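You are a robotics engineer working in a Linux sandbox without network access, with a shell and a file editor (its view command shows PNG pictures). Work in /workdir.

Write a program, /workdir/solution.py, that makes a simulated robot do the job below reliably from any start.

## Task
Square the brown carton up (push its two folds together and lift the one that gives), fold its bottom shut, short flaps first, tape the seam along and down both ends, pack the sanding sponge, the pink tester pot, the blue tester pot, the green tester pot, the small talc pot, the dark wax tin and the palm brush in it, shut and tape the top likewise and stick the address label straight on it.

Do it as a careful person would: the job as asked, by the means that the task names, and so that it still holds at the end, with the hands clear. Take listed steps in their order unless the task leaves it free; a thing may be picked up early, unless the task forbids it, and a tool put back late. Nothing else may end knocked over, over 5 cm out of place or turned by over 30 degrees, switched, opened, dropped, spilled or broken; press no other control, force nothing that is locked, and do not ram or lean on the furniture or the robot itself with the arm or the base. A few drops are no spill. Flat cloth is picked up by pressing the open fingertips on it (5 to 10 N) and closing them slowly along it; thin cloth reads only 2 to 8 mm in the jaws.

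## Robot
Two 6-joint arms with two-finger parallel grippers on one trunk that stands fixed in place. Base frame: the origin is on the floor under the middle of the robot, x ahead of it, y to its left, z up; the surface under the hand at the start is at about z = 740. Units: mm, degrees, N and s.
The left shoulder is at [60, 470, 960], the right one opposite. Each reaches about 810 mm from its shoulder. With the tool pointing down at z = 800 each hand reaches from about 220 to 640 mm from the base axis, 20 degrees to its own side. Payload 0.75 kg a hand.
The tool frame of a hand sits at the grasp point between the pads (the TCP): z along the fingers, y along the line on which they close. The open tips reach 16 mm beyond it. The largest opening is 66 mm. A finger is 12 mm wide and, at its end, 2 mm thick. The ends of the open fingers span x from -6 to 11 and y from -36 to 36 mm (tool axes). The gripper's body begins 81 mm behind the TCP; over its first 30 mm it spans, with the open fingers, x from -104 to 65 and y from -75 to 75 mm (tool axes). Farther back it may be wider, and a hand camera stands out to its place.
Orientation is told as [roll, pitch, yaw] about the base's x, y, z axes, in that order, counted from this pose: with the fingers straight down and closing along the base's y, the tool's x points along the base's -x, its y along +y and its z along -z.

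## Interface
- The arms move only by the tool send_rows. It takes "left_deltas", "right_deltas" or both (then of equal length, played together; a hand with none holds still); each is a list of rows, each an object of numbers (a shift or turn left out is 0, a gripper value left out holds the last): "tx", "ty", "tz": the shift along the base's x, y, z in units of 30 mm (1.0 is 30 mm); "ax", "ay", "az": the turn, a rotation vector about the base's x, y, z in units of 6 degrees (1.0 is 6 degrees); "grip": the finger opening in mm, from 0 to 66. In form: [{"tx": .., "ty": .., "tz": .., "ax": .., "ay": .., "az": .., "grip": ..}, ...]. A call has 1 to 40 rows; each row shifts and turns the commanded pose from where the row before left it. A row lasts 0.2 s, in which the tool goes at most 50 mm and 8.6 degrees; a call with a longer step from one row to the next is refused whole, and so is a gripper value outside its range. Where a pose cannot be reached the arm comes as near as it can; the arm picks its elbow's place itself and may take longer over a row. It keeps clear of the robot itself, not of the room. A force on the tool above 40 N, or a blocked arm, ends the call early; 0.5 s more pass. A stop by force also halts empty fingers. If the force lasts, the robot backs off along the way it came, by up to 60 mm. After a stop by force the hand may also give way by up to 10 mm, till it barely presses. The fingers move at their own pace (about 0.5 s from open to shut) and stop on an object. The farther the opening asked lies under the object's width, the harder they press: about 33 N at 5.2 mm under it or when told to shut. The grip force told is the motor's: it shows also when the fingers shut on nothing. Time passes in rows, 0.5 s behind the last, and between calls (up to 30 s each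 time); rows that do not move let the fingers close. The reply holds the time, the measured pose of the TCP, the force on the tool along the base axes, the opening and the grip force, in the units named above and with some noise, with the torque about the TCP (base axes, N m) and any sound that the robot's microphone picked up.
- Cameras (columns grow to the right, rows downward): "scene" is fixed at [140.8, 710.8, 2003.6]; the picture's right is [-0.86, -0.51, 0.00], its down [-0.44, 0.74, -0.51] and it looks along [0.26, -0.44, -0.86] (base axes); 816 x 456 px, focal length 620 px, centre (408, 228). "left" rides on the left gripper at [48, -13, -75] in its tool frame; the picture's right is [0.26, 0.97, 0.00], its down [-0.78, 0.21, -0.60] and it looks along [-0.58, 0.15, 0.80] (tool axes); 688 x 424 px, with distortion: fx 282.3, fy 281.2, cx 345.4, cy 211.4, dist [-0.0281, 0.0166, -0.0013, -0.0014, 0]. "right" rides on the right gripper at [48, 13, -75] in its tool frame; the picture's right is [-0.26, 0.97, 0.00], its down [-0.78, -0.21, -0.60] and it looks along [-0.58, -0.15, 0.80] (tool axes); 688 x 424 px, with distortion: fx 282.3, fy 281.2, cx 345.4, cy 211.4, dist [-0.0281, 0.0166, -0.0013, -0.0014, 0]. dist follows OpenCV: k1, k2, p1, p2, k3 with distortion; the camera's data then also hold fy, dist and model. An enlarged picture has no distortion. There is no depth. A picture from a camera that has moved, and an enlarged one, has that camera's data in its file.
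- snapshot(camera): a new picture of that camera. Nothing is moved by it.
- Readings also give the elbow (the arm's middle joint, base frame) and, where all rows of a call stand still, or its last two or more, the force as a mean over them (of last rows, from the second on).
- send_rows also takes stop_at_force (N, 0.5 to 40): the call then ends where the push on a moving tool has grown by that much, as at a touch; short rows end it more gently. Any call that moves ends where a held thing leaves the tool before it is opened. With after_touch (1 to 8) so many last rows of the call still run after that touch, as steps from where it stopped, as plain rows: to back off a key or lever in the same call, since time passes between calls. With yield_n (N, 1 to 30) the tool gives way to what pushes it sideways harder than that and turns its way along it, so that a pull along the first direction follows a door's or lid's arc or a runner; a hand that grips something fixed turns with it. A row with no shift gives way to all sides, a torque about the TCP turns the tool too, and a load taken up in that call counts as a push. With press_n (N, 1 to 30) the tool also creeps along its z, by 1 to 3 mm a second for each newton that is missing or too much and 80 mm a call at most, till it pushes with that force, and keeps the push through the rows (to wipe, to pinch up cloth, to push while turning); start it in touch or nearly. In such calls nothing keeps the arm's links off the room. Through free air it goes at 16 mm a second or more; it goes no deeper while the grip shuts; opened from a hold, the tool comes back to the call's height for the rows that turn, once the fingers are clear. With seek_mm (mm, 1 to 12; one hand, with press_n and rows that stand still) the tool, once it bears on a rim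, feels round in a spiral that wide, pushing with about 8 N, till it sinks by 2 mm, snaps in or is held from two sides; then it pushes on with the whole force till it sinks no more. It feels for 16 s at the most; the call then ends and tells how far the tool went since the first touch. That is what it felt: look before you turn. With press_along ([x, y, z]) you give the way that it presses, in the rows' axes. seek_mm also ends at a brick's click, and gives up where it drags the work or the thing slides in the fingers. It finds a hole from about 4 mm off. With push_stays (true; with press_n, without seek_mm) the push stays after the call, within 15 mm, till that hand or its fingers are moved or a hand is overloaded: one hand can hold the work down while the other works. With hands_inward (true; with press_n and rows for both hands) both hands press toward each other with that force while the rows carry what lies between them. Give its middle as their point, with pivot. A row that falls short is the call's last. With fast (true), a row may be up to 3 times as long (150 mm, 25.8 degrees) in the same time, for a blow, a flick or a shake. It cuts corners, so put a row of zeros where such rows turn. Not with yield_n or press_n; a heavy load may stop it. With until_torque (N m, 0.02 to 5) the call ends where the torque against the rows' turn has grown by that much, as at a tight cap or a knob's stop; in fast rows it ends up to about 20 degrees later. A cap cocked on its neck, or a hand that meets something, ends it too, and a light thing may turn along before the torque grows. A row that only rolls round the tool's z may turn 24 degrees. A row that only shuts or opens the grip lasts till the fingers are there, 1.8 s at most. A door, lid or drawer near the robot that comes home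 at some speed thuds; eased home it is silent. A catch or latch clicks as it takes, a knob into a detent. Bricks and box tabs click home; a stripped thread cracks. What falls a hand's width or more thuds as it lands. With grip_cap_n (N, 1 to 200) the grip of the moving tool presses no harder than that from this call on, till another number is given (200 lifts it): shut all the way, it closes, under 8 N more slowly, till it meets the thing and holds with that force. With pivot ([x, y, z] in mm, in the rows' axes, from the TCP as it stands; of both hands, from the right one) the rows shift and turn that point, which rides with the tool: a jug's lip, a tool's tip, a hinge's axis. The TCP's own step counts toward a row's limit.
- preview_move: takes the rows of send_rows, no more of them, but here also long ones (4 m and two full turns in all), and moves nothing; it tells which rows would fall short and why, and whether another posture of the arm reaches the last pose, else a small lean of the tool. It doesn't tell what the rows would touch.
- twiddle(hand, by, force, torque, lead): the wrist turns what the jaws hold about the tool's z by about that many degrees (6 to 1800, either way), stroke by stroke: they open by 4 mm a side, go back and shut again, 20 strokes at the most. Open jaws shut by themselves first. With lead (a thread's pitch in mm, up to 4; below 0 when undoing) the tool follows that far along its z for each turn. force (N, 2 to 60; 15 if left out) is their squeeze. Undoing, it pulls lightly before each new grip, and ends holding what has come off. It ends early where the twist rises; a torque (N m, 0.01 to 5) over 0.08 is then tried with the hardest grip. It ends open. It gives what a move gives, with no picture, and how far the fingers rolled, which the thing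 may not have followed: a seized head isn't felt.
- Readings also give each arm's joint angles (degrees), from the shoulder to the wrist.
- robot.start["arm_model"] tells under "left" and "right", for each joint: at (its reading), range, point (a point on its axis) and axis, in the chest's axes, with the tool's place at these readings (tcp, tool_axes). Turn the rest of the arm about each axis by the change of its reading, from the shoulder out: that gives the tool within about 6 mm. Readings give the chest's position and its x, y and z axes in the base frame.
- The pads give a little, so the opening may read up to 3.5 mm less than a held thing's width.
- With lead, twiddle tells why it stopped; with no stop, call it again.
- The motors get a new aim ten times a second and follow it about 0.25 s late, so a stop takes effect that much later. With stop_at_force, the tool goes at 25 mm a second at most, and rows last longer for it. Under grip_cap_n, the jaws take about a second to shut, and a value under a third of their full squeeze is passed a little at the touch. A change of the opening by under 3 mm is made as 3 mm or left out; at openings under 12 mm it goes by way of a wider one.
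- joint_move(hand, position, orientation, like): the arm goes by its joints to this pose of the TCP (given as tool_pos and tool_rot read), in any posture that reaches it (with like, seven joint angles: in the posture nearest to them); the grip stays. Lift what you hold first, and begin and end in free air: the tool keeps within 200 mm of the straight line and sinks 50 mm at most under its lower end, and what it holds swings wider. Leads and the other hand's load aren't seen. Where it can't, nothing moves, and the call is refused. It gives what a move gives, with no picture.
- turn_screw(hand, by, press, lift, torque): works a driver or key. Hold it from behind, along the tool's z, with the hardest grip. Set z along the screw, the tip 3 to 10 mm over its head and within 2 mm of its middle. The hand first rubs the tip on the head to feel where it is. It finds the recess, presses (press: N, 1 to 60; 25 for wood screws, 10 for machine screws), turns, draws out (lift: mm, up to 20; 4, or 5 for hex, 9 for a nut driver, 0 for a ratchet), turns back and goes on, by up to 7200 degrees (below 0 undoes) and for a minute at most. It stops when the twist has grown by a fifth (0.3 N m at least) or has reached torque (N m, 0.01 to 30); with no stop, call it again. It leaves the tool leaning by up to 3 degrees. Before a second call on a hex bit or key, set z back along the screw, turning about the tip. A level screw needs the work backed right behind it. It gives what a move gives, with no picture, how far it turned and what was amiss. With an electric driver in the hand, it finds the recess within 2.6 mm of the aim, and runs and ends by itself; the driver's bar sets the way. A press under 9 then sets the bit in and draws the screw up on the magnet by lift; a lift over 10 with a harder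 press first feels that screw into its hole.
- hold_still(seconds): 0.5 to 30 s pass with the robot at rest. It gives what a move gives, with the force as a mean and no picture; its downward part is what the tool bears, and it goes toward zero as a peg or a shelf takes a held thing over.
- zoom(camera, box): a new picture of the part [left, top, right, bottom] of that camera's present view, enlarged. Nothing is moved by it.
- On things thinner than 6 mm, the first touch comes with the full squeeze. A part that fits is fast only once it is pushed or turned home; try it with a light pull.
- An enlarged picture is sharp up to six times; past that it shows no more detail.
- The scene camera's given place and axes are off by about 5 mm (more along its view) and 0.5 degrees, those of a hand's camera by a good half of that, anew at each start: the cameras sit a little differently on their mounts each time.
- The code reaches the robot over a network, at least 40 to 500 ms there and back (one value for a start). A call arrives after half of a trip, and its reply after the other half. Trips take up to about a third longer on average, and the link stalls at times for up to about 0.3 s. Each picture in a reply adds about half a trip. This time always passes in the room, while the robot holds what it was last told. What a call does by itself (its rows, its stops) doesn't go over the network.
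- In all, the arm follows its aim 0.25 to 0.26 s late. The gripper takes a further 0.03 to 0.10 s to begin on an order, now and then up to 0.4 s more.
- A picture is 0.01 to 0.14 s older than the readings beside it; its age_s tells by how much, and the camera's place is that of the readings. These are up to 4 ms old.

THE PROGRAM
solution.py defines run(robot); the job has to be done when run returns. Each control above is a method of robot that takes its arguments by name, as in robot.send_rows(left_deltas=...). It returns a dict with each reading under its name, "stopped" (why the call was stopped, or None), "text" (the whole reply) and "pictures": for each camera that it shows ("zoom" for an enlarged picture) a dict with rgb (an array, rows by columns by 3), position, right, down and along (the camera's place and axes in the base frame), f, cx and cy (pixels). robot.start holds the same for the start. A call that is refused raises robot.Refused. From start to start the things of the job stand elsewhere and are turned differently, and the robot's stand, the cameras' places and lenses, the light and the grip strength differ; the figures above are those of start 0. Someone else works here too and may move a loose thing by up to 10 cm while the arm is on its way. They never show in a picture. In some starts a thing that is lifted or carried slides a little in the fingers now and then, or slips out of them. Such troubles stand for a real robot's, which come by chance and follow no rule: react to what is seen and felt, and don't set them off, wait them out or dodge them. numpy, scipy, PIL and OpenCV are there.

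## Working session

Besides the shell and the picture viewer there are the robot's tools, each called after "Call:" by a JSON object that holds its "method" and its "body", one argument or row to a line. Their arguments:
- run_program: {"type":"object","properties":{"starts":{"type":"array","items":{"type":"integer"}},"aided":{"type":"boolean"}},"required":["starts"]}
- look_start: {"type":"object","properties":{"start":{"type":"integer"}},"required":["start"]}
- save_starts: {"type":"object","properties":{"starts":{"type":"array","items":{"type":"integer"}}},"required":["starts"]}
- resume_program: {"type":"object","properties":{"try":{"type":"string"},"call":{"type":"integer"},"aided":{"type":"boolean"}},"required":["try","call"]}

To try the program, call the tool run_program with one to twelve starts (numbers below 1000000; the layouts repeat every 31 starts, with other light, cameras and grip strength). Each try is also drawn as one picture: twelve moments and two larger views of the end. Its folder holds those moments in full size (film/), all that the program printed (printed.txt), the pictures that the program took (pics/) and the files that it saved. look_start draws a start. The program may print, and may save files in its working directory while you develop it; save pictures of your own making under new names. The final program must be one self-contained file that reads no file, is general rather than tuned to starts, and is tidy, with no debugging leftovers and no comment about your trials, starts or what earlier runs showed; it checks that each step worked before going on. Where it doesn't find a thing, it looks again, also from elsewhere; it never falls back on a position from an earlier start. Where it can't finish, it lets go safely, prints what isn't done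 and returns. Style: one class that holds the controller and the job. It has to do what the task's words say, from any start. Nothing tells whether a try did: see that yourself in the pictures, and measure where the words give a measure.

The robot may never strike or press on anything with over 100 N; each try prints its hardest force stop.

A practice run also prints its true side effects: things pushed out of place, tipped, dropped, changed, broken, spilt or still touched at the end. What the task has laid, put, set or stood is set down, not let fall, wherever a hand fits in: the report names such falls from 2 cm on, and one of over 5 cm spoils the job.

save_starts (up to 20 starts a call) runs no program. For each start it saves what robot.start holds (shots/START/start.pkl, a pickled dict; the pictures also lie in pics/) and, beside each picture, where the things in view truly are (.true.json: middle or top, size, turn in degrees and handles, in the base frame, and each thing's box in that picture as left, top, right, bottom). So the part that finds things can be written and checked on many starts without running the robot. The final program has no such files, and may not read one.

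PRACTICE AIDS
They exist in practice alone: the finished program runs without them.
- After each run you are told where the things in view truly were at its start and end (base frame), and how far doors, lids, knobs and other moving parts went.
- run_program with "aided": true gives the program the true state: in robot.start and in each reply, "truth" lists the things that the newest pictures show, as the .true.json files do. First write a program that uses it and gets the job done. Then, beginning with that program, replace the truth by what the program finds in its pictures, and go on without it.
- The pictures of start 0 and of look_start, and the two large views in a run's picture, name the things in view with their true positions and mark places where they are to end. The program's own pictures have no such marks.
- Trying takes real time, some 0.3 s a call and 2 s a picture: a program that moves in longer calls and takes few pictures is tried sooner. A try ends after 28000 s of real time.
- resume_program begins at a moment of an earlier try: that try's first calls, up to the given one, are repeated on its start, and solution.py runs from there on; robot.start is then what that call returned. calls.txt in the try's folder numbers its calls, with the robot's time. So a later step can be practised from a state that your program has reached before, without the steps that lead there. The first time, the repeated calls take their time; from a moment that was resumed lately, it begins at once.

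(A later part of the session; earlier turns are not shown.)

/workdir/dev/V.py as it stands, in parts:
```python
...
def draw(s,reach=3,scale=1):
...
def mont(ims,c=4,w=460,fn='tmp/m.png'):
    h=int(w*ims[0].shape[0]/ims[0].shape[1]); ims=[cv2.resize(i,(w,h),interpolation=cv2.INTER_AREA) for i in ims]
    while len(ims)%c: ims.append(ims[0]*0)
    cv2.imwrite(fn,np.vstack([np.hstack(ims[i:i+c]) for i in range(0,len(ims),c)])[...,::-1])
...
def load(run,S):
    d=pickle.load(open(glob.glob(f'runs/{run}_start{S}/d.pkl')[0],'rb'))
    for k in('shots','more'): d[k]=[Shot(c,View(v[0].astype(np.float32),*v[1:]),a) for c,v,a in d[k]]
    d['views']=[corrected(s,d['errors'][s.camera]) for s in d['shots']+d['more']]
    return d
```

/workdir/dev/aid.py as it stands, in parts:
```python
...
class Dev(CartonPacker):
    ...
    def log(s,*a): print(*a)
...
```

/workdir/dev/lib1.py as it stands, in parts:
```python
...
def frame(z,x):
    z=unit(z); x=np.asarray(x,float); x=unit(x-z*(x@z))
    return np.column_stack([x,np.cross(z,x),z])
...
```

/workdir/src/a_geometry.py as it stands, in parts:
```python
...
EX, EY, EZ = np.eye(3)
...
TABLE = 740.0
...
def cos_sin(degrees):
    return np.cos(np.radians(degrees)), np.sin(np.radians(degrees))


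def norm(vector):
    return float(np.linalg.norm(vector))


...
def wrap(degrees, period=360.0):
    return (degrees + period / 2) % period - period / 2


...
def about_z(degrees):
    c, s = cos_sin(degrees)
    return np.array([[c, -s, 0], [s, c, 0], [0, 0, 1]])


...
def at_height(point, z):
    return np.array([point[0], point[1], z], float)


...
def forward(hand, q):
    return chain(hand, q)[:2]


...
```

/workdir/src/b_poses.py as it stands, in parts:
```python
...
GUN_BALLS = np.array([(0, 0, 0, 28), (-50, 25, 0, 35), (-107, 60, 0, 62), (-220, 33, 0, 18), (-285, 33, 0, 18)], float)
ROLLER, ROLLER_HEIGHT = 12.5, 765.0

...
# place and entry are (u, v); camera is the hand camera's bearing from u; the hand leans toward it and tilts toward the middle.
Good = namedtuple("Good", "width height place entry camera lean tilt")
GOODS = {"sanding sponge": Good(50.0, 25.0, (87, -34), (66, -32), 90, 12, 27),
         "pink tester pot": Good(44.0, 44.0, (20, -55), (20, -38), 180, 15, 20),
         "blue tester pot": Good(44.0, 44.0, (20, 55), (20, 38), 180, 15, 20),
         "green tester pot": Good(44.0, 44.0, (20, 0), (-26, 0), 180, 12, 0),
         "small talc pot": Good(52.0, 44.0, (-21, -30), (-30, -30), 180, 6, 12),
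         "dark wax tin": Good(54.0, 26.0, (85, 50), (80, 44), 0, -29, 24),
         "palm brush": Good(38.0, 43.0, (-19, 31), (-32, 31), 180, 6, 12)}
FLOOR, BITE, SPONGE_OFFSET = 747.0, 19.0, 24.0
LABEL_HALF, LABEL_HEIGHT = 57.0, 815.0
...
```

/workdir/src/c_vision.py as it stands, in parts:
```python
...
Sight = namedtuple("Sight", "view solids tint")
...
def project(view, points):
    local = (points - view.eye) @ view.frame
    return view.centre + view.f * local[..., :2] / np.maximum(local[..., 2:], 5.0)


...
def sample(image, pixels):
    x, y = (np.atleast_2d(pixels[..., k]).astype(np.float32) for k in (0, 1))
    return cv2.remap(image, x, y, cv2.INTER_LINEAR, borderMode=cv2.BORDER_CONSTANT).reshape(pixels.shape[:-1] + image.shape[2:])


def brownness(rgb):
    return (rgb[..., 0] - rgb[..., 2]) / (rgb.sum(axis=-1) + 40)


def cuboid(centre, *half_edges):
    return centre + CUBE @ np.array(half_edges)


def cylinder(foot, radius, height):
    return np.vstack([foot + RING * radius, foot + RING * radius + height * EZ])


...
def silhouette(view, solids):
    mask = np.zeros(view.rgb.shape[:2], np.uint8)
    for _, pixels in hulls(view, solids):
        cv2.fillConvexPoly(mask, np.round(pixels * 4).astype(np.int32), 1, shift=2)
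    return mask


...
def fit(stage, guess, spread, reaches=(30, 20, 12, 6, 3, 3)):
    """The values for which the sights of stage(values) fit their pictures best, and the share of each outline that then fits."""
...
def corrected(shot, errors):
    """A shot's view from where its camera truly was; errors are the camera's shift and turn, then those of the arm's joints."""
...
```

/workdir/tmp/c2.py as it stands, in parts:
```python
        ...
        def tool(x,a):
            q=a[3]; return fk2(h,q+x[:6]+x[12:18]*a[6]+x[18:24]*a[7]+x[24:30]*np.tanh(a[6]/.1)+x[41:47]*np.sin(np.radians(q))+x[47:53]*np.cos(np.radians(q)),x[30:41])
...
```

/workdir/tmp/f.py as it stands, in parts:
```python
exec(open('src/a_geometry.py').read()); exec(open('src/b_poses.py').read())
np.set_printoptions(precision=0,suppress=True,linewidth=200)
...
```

View /workdir/tmp/m.png

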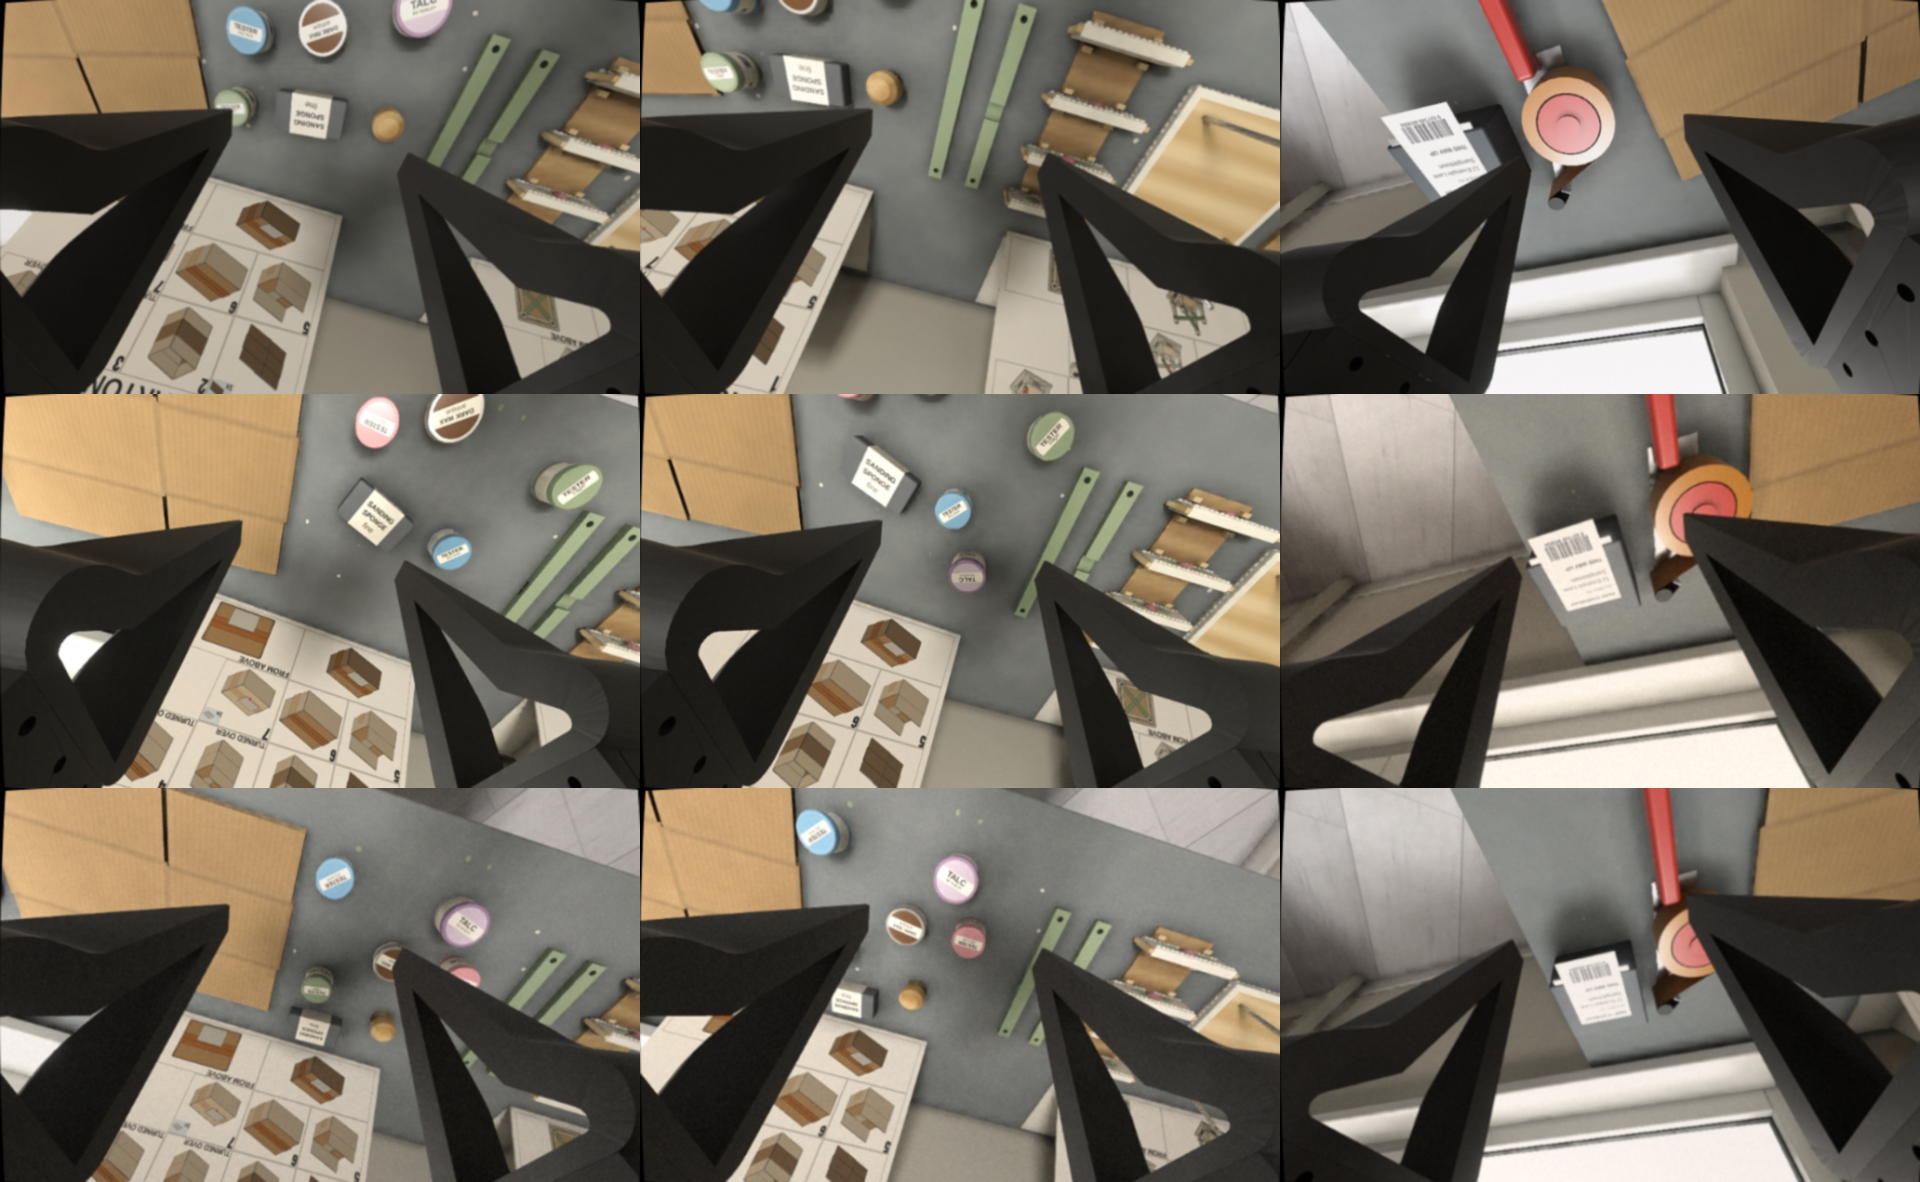

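```bash
cd /workdir; cat >> src/c_vision.py <<'E'


def blot_fingers(view, tip, tool, gap):
    """Blacks out a hand's own fingers in its view."""
    fingers = [tip + (FINGER + [0, gap / 2, 0]) * [1, side, 1] @ tool.T for side in (-1, 1)]
    return view._replace(rgb=view.rgb * (1 - silhouette(view, fingers))[..., None])


def ground_plan(views, middle, half, z):
    """The points of a level square at a height and what the views show there, in units of the table's colour."""
    grid = np.arange(-half, half + 1, PLAN_STEP)
    points = at_height(middle, z) + grid[:, None, None] * EX + grid[:, None] * EY
    layers = [np.full(points.shape, np.nan)]
    for view in views:
        layer = sample(view.rgb, project(view, points))
        seen = cv2.erode((layer.sum(axis=-1) > 30).astype(np.uint8), np.ones((3, 3), np.uint8)) > 0
        grey = layer[seen & (np.abs(brownness(layer)) < 0.08)]
        if len(grey) > 1000:
            layers.append(np.where(seen[..., None], layer / np.median(grey, axis=0), np.nan))
    layers = np.sort(layers, axis=0)
    count = np.isfinite(layers).sum(axis=0, keepdims=True)
    middles = [np.take_along_axis(layers, np.maximum(k, 0), axis=0)[0] for k in ((count - 1) // 2, count // 2)]
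    return points, np.nan_to_num((middles[0] + middles[1]) / 2, nan=1.0).astype(np.float32)
E
sed -i 's/^RING = .*/&\nFINGER = np.array([(x, y, 2) for x in (-8, 9) for y in (-2, 5)] + [(x, y, z) for x, z in ((-30, -85), (22, -52)) for y in (-2, 30)], float)\nPLAN_STEP = 2.0/' src/c_vision.py
cat >> dev/V.py <<'E'
def blotted(d):
    return [v if s.camera=='scene' else corrected(s._replace(view=blot_fingers(s.view,*forward(s.camera,s.angles),66)),d['errors'][s.camera]) for s,v in zip(d['shots']+d['more'],d['views'])]
E
python3 - <<'E'
exec(open('dev/V.py').read())
ims=[]; st={}
for S in (1,9,13):
    d=load('077',S); V=blotted(d); T=d['truth']; off=at_height(0*EX,0)
    G=np.array(T['red tape gun']['centre'])
    for vs,m,h,z in ((V[1:8]+V[-6:-4],G+[0,650,0],280,784),(V[-6:-4]+V[-3:-2],G+[0,650,0],280,784),(V[8:15]+V[-4:-3]+V[-2:-1],G+[0,-60,0],200,800)):
        P,I=ground_plan(vs,m,h,z); ims.append((I[::-1,::-1]*110).clip(0,255).astype(np.uint8))
    ims.append(cv2.resize((V[-6 if S!=9 else -4].rgb*.6+d['views'][-6 if S!=9 else -4].rgb*.6).clip(0,255).astype(np.uint8),(400,400)))
mont(ims,4,400)
E
```

```text
(no output)
```

View /workdir/tmp/m.png

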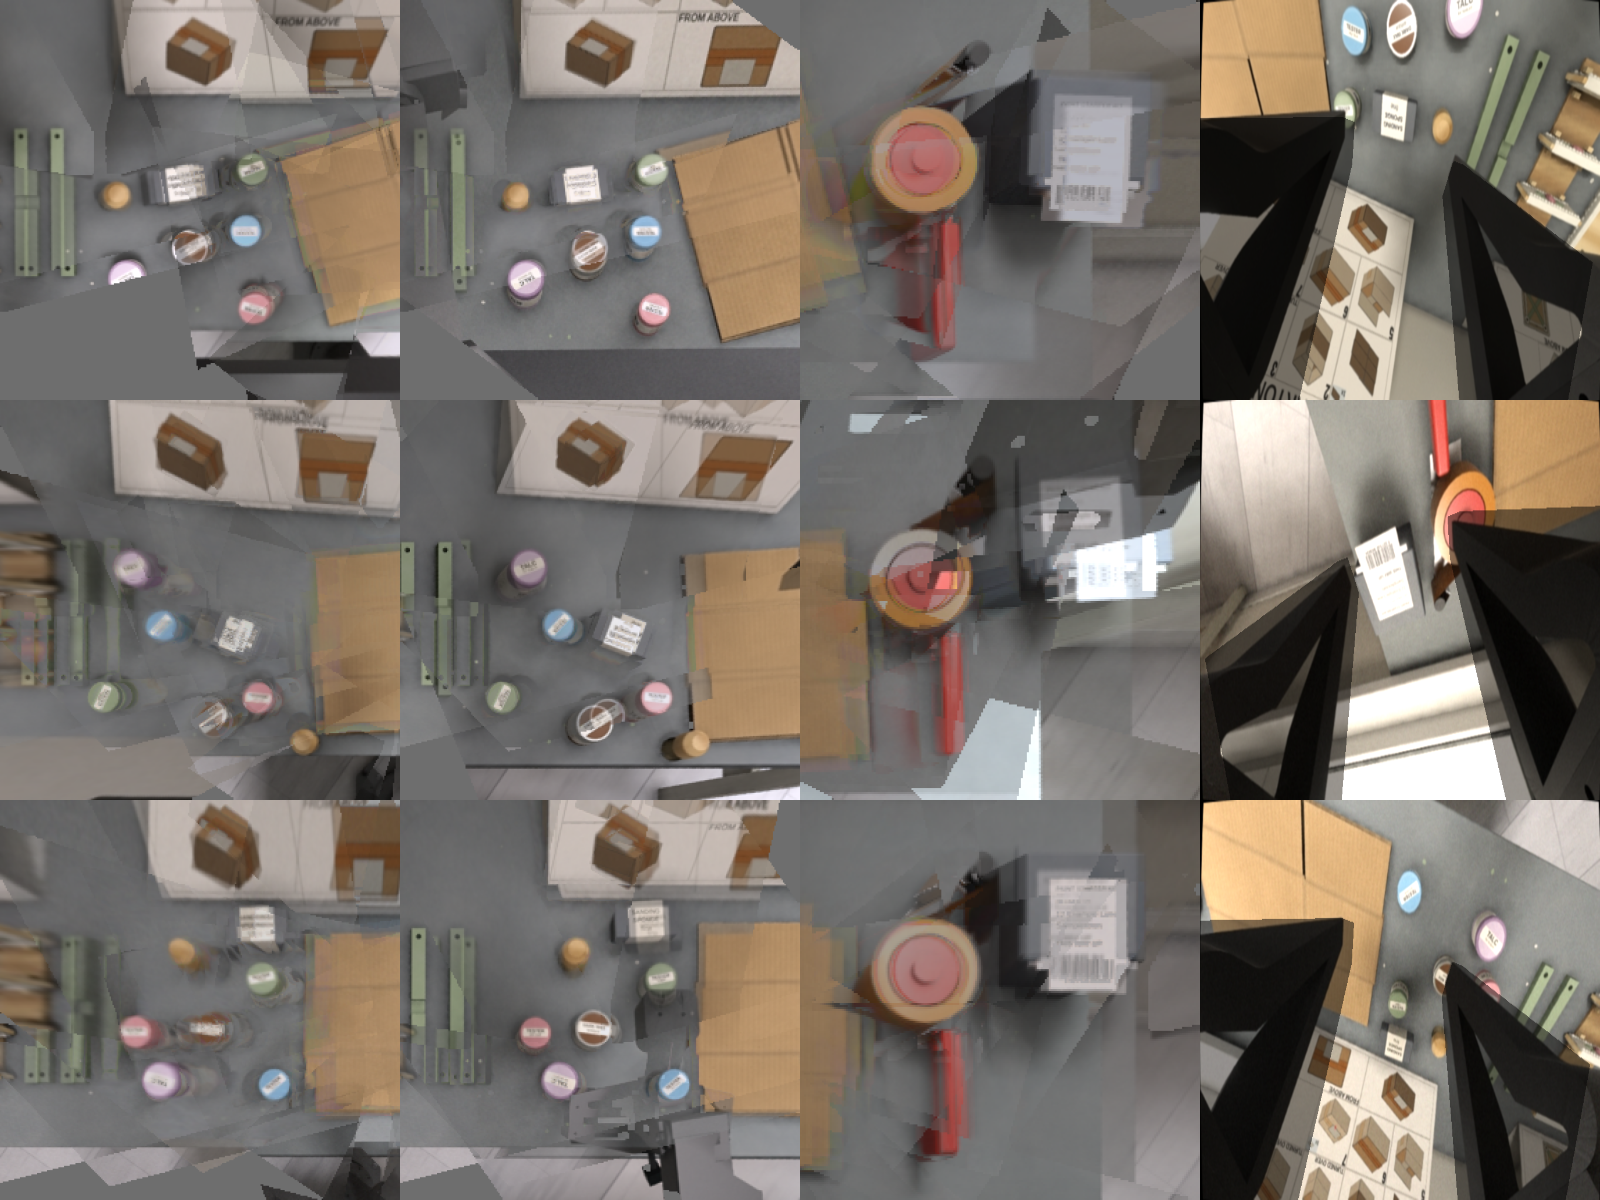

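```bash
cd /workdir; sed -i 's/^FINGER = .*/FINGER = np.array([(x, y, 2) for x in (-7, 7) for y in (-1, 5)] + [(x, y, z) for x, z in ((-18, -85), (20, -45)) for y in (0, 45)], float)/' src/c_vision.py; python3 - <<'E'
exec(open('dev/V.py').read())
st={}
def add(k,I,P,c,r,S):
    px=I[np.linalg.norm((P-c)[...,:2],axis=-1)<r]
    if (np.abs(px-1).sum(1)<1e-6).mean()>.1: return
    L=px.mean(1); a=(px[:,0]-px[:,1])/L; b=((px[:,0]+px[:,1])/2-px[:,2])/L; s=np.hypot(a,b); hi=s>np.percentile(s,60); w=L>np.percentile(L,75)
    st.setdefault(k,[]).append([np.degrees(np.arctan2(np.median(b[hi]),np.median(a[hi]))),np.median(s[hi]),np.median(L[hi]),np.median(L[w]),np.median(s[w])])
for S in (1,9,13):
    d=load('077',S); V=blotted(d); T=d['truth']; off={1:[5,2,0],9:[-11,3,0],13:[-1,-1,0]}[S]
    for v in V[1:8]+V[-6:-4]+V[-3:-2]:
        for k,g in GOODS.items():
            c=np.array(T[k]['centre'])+off; P,I=ground_plan([v],c,130,TABLE+g.height); add(k,I,P,c,g.width/2-3,S)
for k,v in st.items():
    v=np.array(v); print(k,len(v),*[np.percentile(v[:,i],[10,50,90]) for i in range(5)])
E
```

```text
blue tester pot 18 [-128.63 -126.96 -125.69] [0.23 0.35 0.39] [1.21 1.45 1.65] [1.58 1.83 2.03] [0.04 0.05 0.09]
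green tester pot 14 [107.57 110.97 113.15] [0.12 0.17 0.19] [1.13 1.3  1.53] [1.62 1.8  2.03] [0.03 0.08 0.1 ]
sanding sponge 17 [49.33 54.91 59.73] [0.04 0.08 0.11] [1.39 1.56 1.9 ] [1.88 1.96 2.15] [0.02 0.05 0.09]
pink tester pot 12 [19.21 22.53 24.11] [0.22 0.38 0.43] [1.2  1.47 1.85] [1.56 1.79 2.13] [0.04 0.1  0.13]
dark wax tin 11 [47.37 49.28 49.91] [0.45 0.59 0.74] [0.7  0.73 0.94] [1.67 1.89 2.21] [0.04 0.06 0.09]
palm brush 12 [58.79 59.28 60.46] [0.49 0.57 0.59] [1.02 1.23 1.42] [1.39 1.52 1.78] [0.37 0.42 0.45]
small talc pot 9 [-18.32 -13.91  -7.12] [0.12 0.12 0.13] [1.51 1.66 1.82] [1.73 1.9  2.03] [0.05 0.08 0.11]
```

```bash
cd /workdir; cat > src/d_find.py <<'E'


def ramp(values, low, high):
    return np.clip((values - low) / (high - low), 0, 1)


def hued(plan, hue, strength):
    """How well each point of a plan has a hue (0 is reddish, 110 green, -130 blue) of at least some strength."""
    red, green, blue = np.moveaxis(plan / (plan.mean(axis=-1, keepdims=True) + 1e-3), -1, 0)
    a, b = red - green, (red + green) / 2 - blue
    return ramp(np.hypot(a, b), strength / 2, strength) * ramp(np.abs(wrap(np.degrees(np.arctan2(b, a)) - hue)), 22, 10)


def lightness(plan):
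    """A plan's brightness, with broad shadows taken out."""
    light = plan.mean(axis=-1)
    return light / np.clip(cv2.medianBlur((light * 100).clip(0, 255).astype(np.uint8), 61) / 100, 0.5, 1).astype(np.float32)


def whiteness(plan):
    return ramp(lightness(plan), 1.2, 1.5) * ramp(np.ptp(plan, axis=-1) / (plan.mean(axis=-1) + 1e-3), 0.3, 0.2)


def cover(image, extent, shape, yaw=0.0):
    """The mean of a plan's image over shape(along, across), laid at each of its points."""
    grid = np.arange(-extent, extent + 1, PLAN_STEP)
    c, s = cos_sin(yaw)
    kernel = shape(grid[:, None] * c + grid * s, grid * c - grid[:, None] * s).astype(np.float32)
    return cv2.filter2D(image.astype(np.float32), -1, kernel / kernel.sum(), borderType=cv2.BORDER_REPLICATE)


def disc(image, inner, outer):
    return cover(image, 60, lambda a, b: (np.hypot(a, b) >= inner) & (np.hypot(a, b) < outer))


def border(image, length, width, inner, outer, yaw):
    """The mean over a band that runs round a rectangle, from inner to outer beyond its edge."""
    def band(a, b):
        beyond = np.maximum(np.abs(a) - length / 2, np.abs(b) - width / 2)
        return (beyond >= inner) & (beyond < outer)

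    return cover(image, 2 * int(np.hypot(length, width) / 4 + outer + 2), band, yaw)


Found = namedtuple("Found", "place yaw score")


def best_of(points, score, yaws=(0.0,)):
    """The point of a plan and the yaw at which score(yaw) is highest."""
    maps = [score(yaw) for yaw in yaws]
    k = np.argmax([image.max() for image in maps])
    return Found(points[np.unravel_index(np.argmax(maps[k]), maps[k].shape)], float(yaws[k]), float(maps[k].max()))


def spot_good(name, views, middle, half, allowed):
    """One of the goods, by its top; allowed(points) tells where it can be."""
    good = GOODS[name]
    points, plan = ground_plan(views, middle, half, TABLE + good.height)
    white, free, light = whiteness(plan), allowed(points), lightness(plan)
    if good.hue is None:
        dark = ramp(light, 1.05, 0.6)

        def sponge(yaw):
            ends = cover(dark, 54, lambda a, b: (np.abs(np.abs(a) - 35) < 8) & (np.abs(b) < 22), yaw)
            sides = cover(dark, 54, lambda a, b: (np.abs(np.abs(b) - 35) < 8) & (np.abs(a) < 22), yaw)
            return free * (border(white, 50, 50, -10, 0, yaw) - border(white, 50, 50, 0, 10, yaw) + 0.4 * (ends - sides)
                           - 2 * disc(ramp(np.ptp(plan, axis=-1), 0.15, 0.3), 0, 24))

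        return best_of(points, sponge, np.arange(-90, 90, 6))
    own, radius = hued(plan, good.hue, good.strength), good.width / 2
    if good.banded:
        top, needs = np.maximum(own, white), ramp(disc(own, 0, radius), 0, 0.25) * ramp(disc(white, 0, radius), -0.05, 0.15)
    else:
        top, needs = own, ramp(disc(white, 0, radius), 0.25, 0.1)
    return best_of(points, lambda _: free * needs * (disc(top, 0, radius) - disc(top, radius, radius + 9)))


def spot_label(views, middle, half):
    points, plan = ground_plan(views, middle, half, LABEL_HEIGHT)
    light = np.log(plan.min(axis=-1) + 0.2)
    return best_of(points, lambda yaw: border(light, 114, 76, -6, 0, yaw) - border(light, 114, 76, 0, 6, yaw), np.arange(-30, 31, 1.5))


def spot_leaflet(views, middle, half):
    """The middle of the leaflet's lower edge."""
    points, plan = ground_plan(views, middle, half, TABLE)
    white = whiteness(plan)

    def foot(yaw):
        on = cover(white, 260, lambda a, b: (a > 0) & (a < 20) & (np.abs(b) < 210), yaw)
        return on - cover(white, 260, lambda a, b: (np.abs(a) < 20) & (np.abs(b) < 250) & ((a < 0) | (np.abs(b) > 210)), yaw)

    return best_of(points, foot, np.arange(-12, 13, 2))


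def gun_solids(roller, frame):
    """The gun's roll and handle."""
    return [roller + solid @ frame.T for solid in (cylinder(GUN_ROLL - 24 * EZ, 55.0, 48.0), cuboid(GUN_HANDLE, 66 * EX, 12 * EY, 18 * EZ))]


def spot_gun(views, middle, half):
    """The gun's roller as it lies, by the red of its hub and handle."""
    points, plan = ground_plan(views, middle, half, ROLLER_HEIGHT + 24)
    red = hued(plan, 25, 0.3)
    ahead, aside = (GUN_HANDLE - GUN_ROLL)[:2]
    hub = disc(red, 0, 36) - disc(red, 42, 54)
    place, yaw, score = best_of(points, lambda yaw: (hub + cover(red, 200, lambda a, b: (np.abs(a - ahead) < 60) & (np.abs(b - aside) < 12), yaw)) / 2,
                                np.arange(-30, 31, 3))
    roller = place - about_z(yaw) @ GUN_ROLL
    (x, y, yaw), _ = fit(lambda p: [Sight(view, gun_solids(at_height(p, ROLLER_HEIGHT), about_z(p[2])), brownness) for view in views],
                         [*roller[:2], yaw], [8, 8, 4], (10, 6, 3, 3))
    return Found(np.array([x, y, ROLLER_HEIGHT]), yaw, score)
E
python3 - <<'E'
s=open('src/b_poses.py').read()
s=s.replace('"width height place entry camera lean tilt")','"width height hue strength banded place entry camera lean tilt")')
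for a,b in (('Good(50.0, 25.0, ','None, 0, True, '),('"pink tester pot": Good(44.0, 44.0, ','22, 0.2, True, '),('"blue tester pot": Good(44.0, 44.0, ','-127, 0.2, True, '),('"green tester pot": Good(44.0, 44.0, ','111, 0.11, True, '),('Good(52.0, 44.0, ','-14, 0.09, True, '),('Good(54.0, 26.0, ','45, 0.3, True, '),('Good(38.0, 43.0, ','59, 0.35, False, ')): s=s.replace(a,a+b)
s=s.replace("ROLLER, ROLLER_HEIGHT =","GUN_ROLL, GUN_HANDLE = np.array([-107.5, 60.0, 0.0]), np.array([-233.0, 33.0, 0.0])\nROLLER, ROLLER_HEIGHT =")
open('src/b_poses.py','w').write(s)
E
cat > tmp/f1.py <<'E'
exec(open('dev/V.py').read())
ims=[]
for S in (1,9,13):
    d=load('077',S); V=blotted(d); T=d['truth']; G=np.array(T['red tape gun']['centre']); t0=time.time()
    g=spot_gun(V[-4:-3]+V[-2:-1],np.array([440,-280,0]),260); print(S,'gun',g.place+about_z(g.yaw)@[-141,50,4]-G,g[1:])
    l=spot_label(V[-4:-3],g.place+[-80,-95,0],180); print('  label',l.place-T['address label']['centre'],l.yaw-90-T['address label']['yaw'],l.score)
    f=spot_leaflet(V,G+[170,550,0],300); print('  leaflet',f.place-G,f[1:],T.get('carton leaflet',{}).get('centre'),time.time()-t0)
    for k in GOODS:
        r=spot_good(k,V[-6:-4]+V[-3:-2],G+[0,560,0],320,lambda P:(P[...,1]<G[1]+835)&(P[...,0]<f.place[0]+10)); print('  ',k,r.place[:2]-T[k]['centre'][:2],round(r.score,2),wrap(r.yaw-T[k]['yaw'],180) if 'sp' in k else '')
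    print(time.time()-t0)
    vs=V[8:15]+V[-4:-3]+V[-2:-1]
    def st(p): return [Sight(v,[at_height(p,765)+s@about_z(p[2]).T for s in (cylinder(GUN_ROLL-24*EZ,55+p[3],48+p[4]),cuboid(GUN_HANDLE+p[5:8],(66+p[8])*EX,(12+p[9])*EY,(18+p[10])*EZ))],brownness) for v in vs]
    p,sh=fit(st,[*g.place[:2],2]+[0]*8,[5,5,.01]+[4]*8,(10,6,6,3,3)); print('  gunfit',p[:3]-[*g.place[:2],2],p[3:],sh); ims+=[draw(s) for s in st(p)[-2:]]
mont(ims,3,600)
E
python3 tmp/f1.py
```

```text
1 gun [14.61 -1.24  0.  ] (np.float64(-1.1389500754536013), 0.9999321699142456)
  label [6.58 2.97 0.  ] 0.0 0.38545188307762146
  leaflet [182. 552. -29.] (0.0, 0.6635858416557312) [680.0, 174.0, 873.0] 0.7004623413085938
   sanding sponge [ 2. -1.] 0.92 89.0
   pink tester pot [3. 1.] 0.78 
   blue tester pot [3. 0.] 0.83 
   green tester pot [2. 2.] 0.84 
   small talc pot [ 0. -1.] 0.79 
   dark wax tin [ 2. -1.] 0.88 
   palm brush [-1.  0.] 0.85 
2.4204959869384766
  gunfit [ 0.29  8.72 -0.  ] [-0.42  3.18  1.31 -1.19  1.98 -2.06 -6.04  0.28] [0.   0.09 0.26 0.31 0.25 0.39 0.   0.28 0.45]
9 gun [-5.49 -3.97  0.  ] (np.float64(-2.6689293972978065), 0.7312161326408386)
  label [-6.98  3.52  0.  ] 0.0 0.536056399345398
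  leaflet [ 38. 850. -29.] (0.0, 0.4981948137283325) [735.0, 327.0, 873.0] 0.6601338386535645
   sanding sponge [-9.  5.] 0.92 3.0
   pink tester pot [-12.   8.] 0.69 
   blue tester pot [-11.   4.] 0.85 
   green tester pot [-7.  2.] 0.86 
   small talc pot [-11.   5.] 0.78 
   dark wax tin [-10.   4.] 0.89 
   palm brush [-18.  38.] 0.61 
2.372861385345459
  gunfit [ 0.99  2.17 -0.  ] [ 0.54  0.   -0.37  0.67 -3.03  0.29 -2.39 -2.93] [0.03 0.   0.   0.   0.02 0.   0.04 0.16 0.35]
13 gun [ 0.85 -3.16  0.  ] (np.float64(-1.4947961653964286), 0.9995501041412354)
  label [-4.51  0.17  0.  ] -1.5 0.6075512170791626
  leaflet [186. 518. -29.] (0.0, 0.5762181878089905) None 0.6576285362243652
   sanding sponge [-2. -3.] 0.63 87.0
   pink tester pot [ 0. -3.] 0.79 
   blue tester pot [ 1. -1.] 0.86 
   green tester pot [-1. -2.] 0.85 
   small talc pot [2. 0.] 0.84 
   dark wax tin [ 0. -2.] 0.83 
   palm brush [-6. -3.] 0.72 
2.3523316383361816
  gunfit [ 3.51  8.15 -0.  ] [-1.42  2.53  0.15  0.94  4.74 -2.26  0.76 -3.39] [0.05 0.   0.   0.   0.29 0.22 0.34 0.23 0.5 ]
```

```bash
cd /workdir; cat > tmp/f2.py <<'E'
exec(open('dev/V.py').read())
ims=[]
for S in (1,9,13):
    d=load('077',S); V=blotted(d); T=d['truth']; G=np.array(T['red tape gun']['centre']); off={1:[5,2,0],9:[-8,3,0],13:[-2,-1,0]}[S]
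    R=at_height(G+off-about_z(2)@[-141,50,4],765)
    for v in (V[-4],V[-2]):
        s=Sight(v,gun_solids(R,about_z(2)),brownness); c=project(v,G+off).astype(int); im=np.pad(draw(s),((200,200),(200,200),(0,0))); ims.append(cv2.resize(im[c[1]+50:c[1]+350,c[0]+50:c[0]+350],(380,380)))
    c=np.array(T['sanding sponge']['centre'])
    for v in V[-6:-4]+V[-3:-2]:
        P,I=ground_plan([v],c,130,765); ims.append(cv2.resize((I[::-1,::-1][25:-25,25:-25]*120).clip(0,255).astype(np.uint8),(380,380)))
mont(ims,5,380)
E
python3 tmp/f2.py
```

```text
(no output)
```

View /workdir/tmp/m.png

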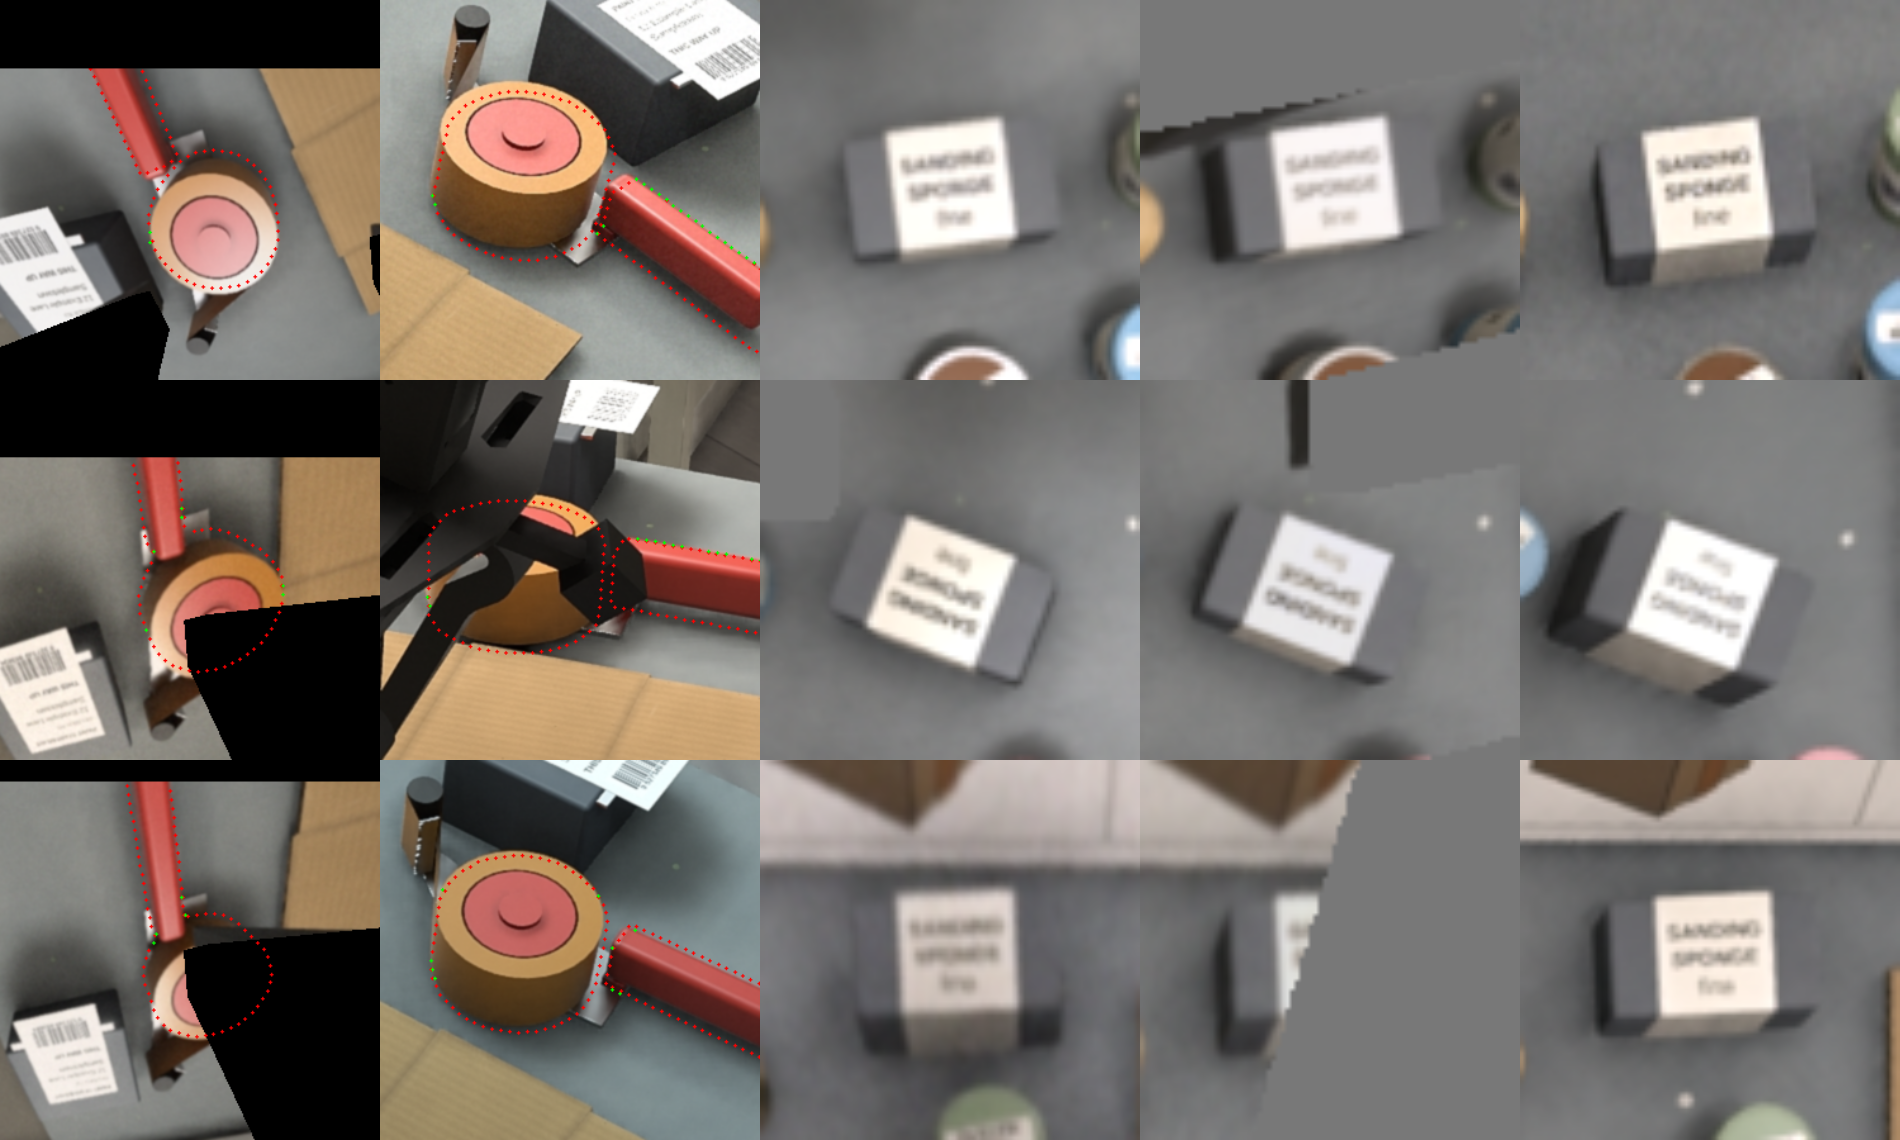

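```bash
cd /workdir; python3 - <<'E'
s=open('src/d_find.py').read()
a=s.index("        dark = ramp(light"); b=s.index("        return best_of(points, sponge")
s=s[:a]+'''        bluish = np.clip((plan[..., 2] - plan[..., 0]) / (plan.mean(axis=-1) + 1e-3), -0.04, 0.08) * 4
        plain = free * ramp(disc(ramp(np.ptp(plan, axis=-1) / (plan.mean(axis=-1) + 1e-3), 0.15, 0.3), 0, 24), 0.3, 0.1)

        def sponge(yaw):
            ends, sides = (cover(bluish, 54, lambda a, b: (np.abs(np.abs(a) - 35) < 8) & (np.abs(b) < 22), yaw + k) for k in (0, 90))
            return plain * (border(white, 50, 50, -10, 0, yaw) - border(white, 50, 50, 0, 10, yaw) + ends - sides)

'''+s[b:]
s=s.replace("white, free, light = whiteness(plan), allowed(points), lightness(plan)","white, free = whiteness(plan), allowed(points)")
s=s.replace("return best_of(points, foot, np.arange(-12, 13, 2))","return best_of(points, lambda yaw: foot(yaw) * (np.abs(points - middle)[..., :2].max(axis=-1) < half), np.arange(-12, 13, 2))").replace("points, plan = ground_plan(views, middle, half, TABLE)\n","points, plan = ground_plan(views, middle, half + 260, TABLE)\n")
open('src/d_find.py','w').write(s)
E
cat > tmp/f2.py <<'E'
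exec(open('dev/V.py').read())
ims=[]; D=[]
for S in (1,9,13):
    d=load('077',S); V=blotted(d); T=d['truth']; G=np.array(T['red tape gun']['centre']); off={1:[5,2,0],9:[-8,3,0],13:[-2,-1,0]}[S]
    D.append((at_height(G+off-about_z(2)@[-141,50,4],765),[v for v in V[8:15]+V[-4:-3]+V[-2:-1] if v.f/norm(v.eye-G)>.6]))
    for vs in (V[-6:-5],V[-5:-4],V[-3:-2],V[1:8]+V[-6:-4]+V[-3:-2]):
        print(S,*[f"{k.split()[0]} {(r.place-T[k]['centre']-off)[:2].round()} {r.score:.2f}"+(f" y{wrap(r.yaw-T[k]['yaw'],180)}" if 'sp' in k else '') for k in GOODS for r in [spot_good(k,vs,G+[0,560,0],320,lambda P:(P[...,1]<G[1]+835)&(P[...,0]<G[0]+180))]])
    print(spot_leaflet(V,G+[180,550,0],100),G)
def st(p): return [Sight(v,[R+[*p[8+2*k:10+2*k],0]+s@about_z(2).T for s in (cylinder(GUN_ROLL+(p[7]-20)*EZ,55+p[0],48+p[1]),cuboid(GUN_HANDLE+[p[2],p[3]-3,2],(66+p[4])*EX,(9+p[5])*EY,(16+p[6])*EZ))],brownness) for k,(R,vs) in enumerate(D) for v in vs]
p,sh=fit(st,[0]*14,[4]*14,(10,10,6,6,6,3,3,3)); print(p,sh)
for s,k in zip(st(p),[k for k,(R,vs) in enumerate(D) for v in vs]):
    if k==0 and len(ims)>3: continue
    R=D[k][0]+[*p[8+2*k:10+2*k],0]; s=s._replace(solids=s.solids+[cylinder(R-22*EZ,12.5,50)]); c=project(s.view,R+[-110,40,0]).astype(int).clip(0,[600,400]); im=np.pad(draw(s),((200,200),(200,200),(0,0))); ims.append(cv2.resize(im[c[1]+30:c[1]+370,c[0]+30:c[0]+370],(380,380)))
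mont(ims[-10:],5,380)
E
python3 tmp/f2.py
```

```text
1 sanding [-3. -3.] 1.06 y-1.0 pink [82. 93.] 0.03 blue [-2. -2.] 0.88 green [-7.  0.] 0.71 small [ 1. -3.] 0.59 dark [-3. -3.] 0.91 palm [-6. -4.] 0.90
1 sanding [-3. -5.] 1.04 y-1.0 pink [90. 97.] 0.00 blue [14.  2.] 0.05 green [-3. -2.] 0.78 small [-213. -517.] 0.00 dark [ 117. -117.] 0.38 palm [-6.  0.] 0.85
1 sanding [-3. -1.] 1.11 y-1.0 pink [-2. -1.] 0.78 blue [-4.  0.] 0.80 green [-3.  0.] 0.77 small [-5. -3.] 0.81 dark [-3. -3.] 0.77 palm [-10.  -2.] 0.69
1 sanding [-3. -1.] 1.09 y-1.0 pink [-2. -1.] 0.68 blue [-2. -2.] 0.86 green [-5.  2.] 0.72 small [-5. -3.] 0.79 dark [-1. -3.] 0.82 palm [-6. -2.] 0.85
Found(place=array([592., 176., 740.]), yaw=0.0, score=0.631179690361023) [ 410. -376.  769.]
9 sanding [-1.  2.] 1.01 y3.0 pink [0. 1.] 0.92 blue [-3. -1.] 0.83 green [ 1. -5.] 0.81 small [-189. -180.] 0.09 dark [2. 1.] 0.70 palm [360.  -7.] 0.45
9 sanding [-1.  2.] 1.05 y3.0 pink [184. 183.] 0.07 blue [-1.  3.] 0.89 green [1. 1.] 0.89 small [-3.  2.] 0.81 dark [344. -17.] 0.20 palm [ 224. -167.] 0.45
9 sanding [-3.  0.] 1.10 y3.0 pink [-2.  1.] 0.67 blue [-5.  3.] 0.78 green [-3.  3.] 0.83 small [-7.  4.] 0.72 dark [-2.  1.] 0.91 palm [-10.  35.] 0.61
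9 sanding [-3.  0.] 1.10 y3.0 pink [-2. -1.] 0.75 blue [-3. -1.] 0.88 green [ 1. -1.] 0.88 small [-3.  2.] 0.64 dark [ 0. -1.] 0.78 palm [-2. -3.] 0.72
Found(place=array([632., 334., 740.]), yaw=-4.0, score=0.4143669009208679) [ 460. -226.  769.]
13 sanding [ 0. -2.] 1.15 y-3.0 pink [-6. -4.] 0.05 blue [3. 0.] 0.89 green [-1. -1.] 0.81 small [ 4. -3.] 0.80 dark [ 0. -5.] 0.43 palm [-4. -6.] 0.70
13 sanding [-232.  124.] 0.75 y-3.0 pink [4. 0.] 0.76 blue [1. 2.] 0.83 green [-127.  269.] 0.14 small [ 2. -1.] 0.85 dark [ 2. -3.] 0.83 palm [-6.  0.] 0.71
13 sanding [ 0. -2.] 1.06 y-3.0 pink [ 2. -2.] 0.82 blue [ 3. -2.] 0.05 green [1. 1.] 0.82 small [0. 1.] 0.89 dark [ 2. -1.] 0.85 palm [-4.  2.] 0.77
13 sanding [ 0. -2.] 1.20 y-3.0 pink [4. 0.] 0.62 blue [ 3. -2.] 0.79 green [-1. -3.] 0.72 small [4. 1.] 0.75 dark [ 2. -3.] 0.78 palm [-4. -6.] 0.77
Found(place=array([699., 292., 740.]), yaw=0.0, score=0.5185272097587585) [ 511. -226.  769.]
[-1.37  1.82  2.6   1.87 -1.86  0.18 -0.16  1.31  5.6   0.33  0.8   1.42  1.59  1.28] [0.   0.26 0.19 0.32 0.33 0.   0.47 0.24 0.61 0.01 0.   0.09 0.21 0.13 0.54 0.18 0.12 0.04 0.11 0.   0.   0.44 0.35 0.5  0.08 0.57]
```

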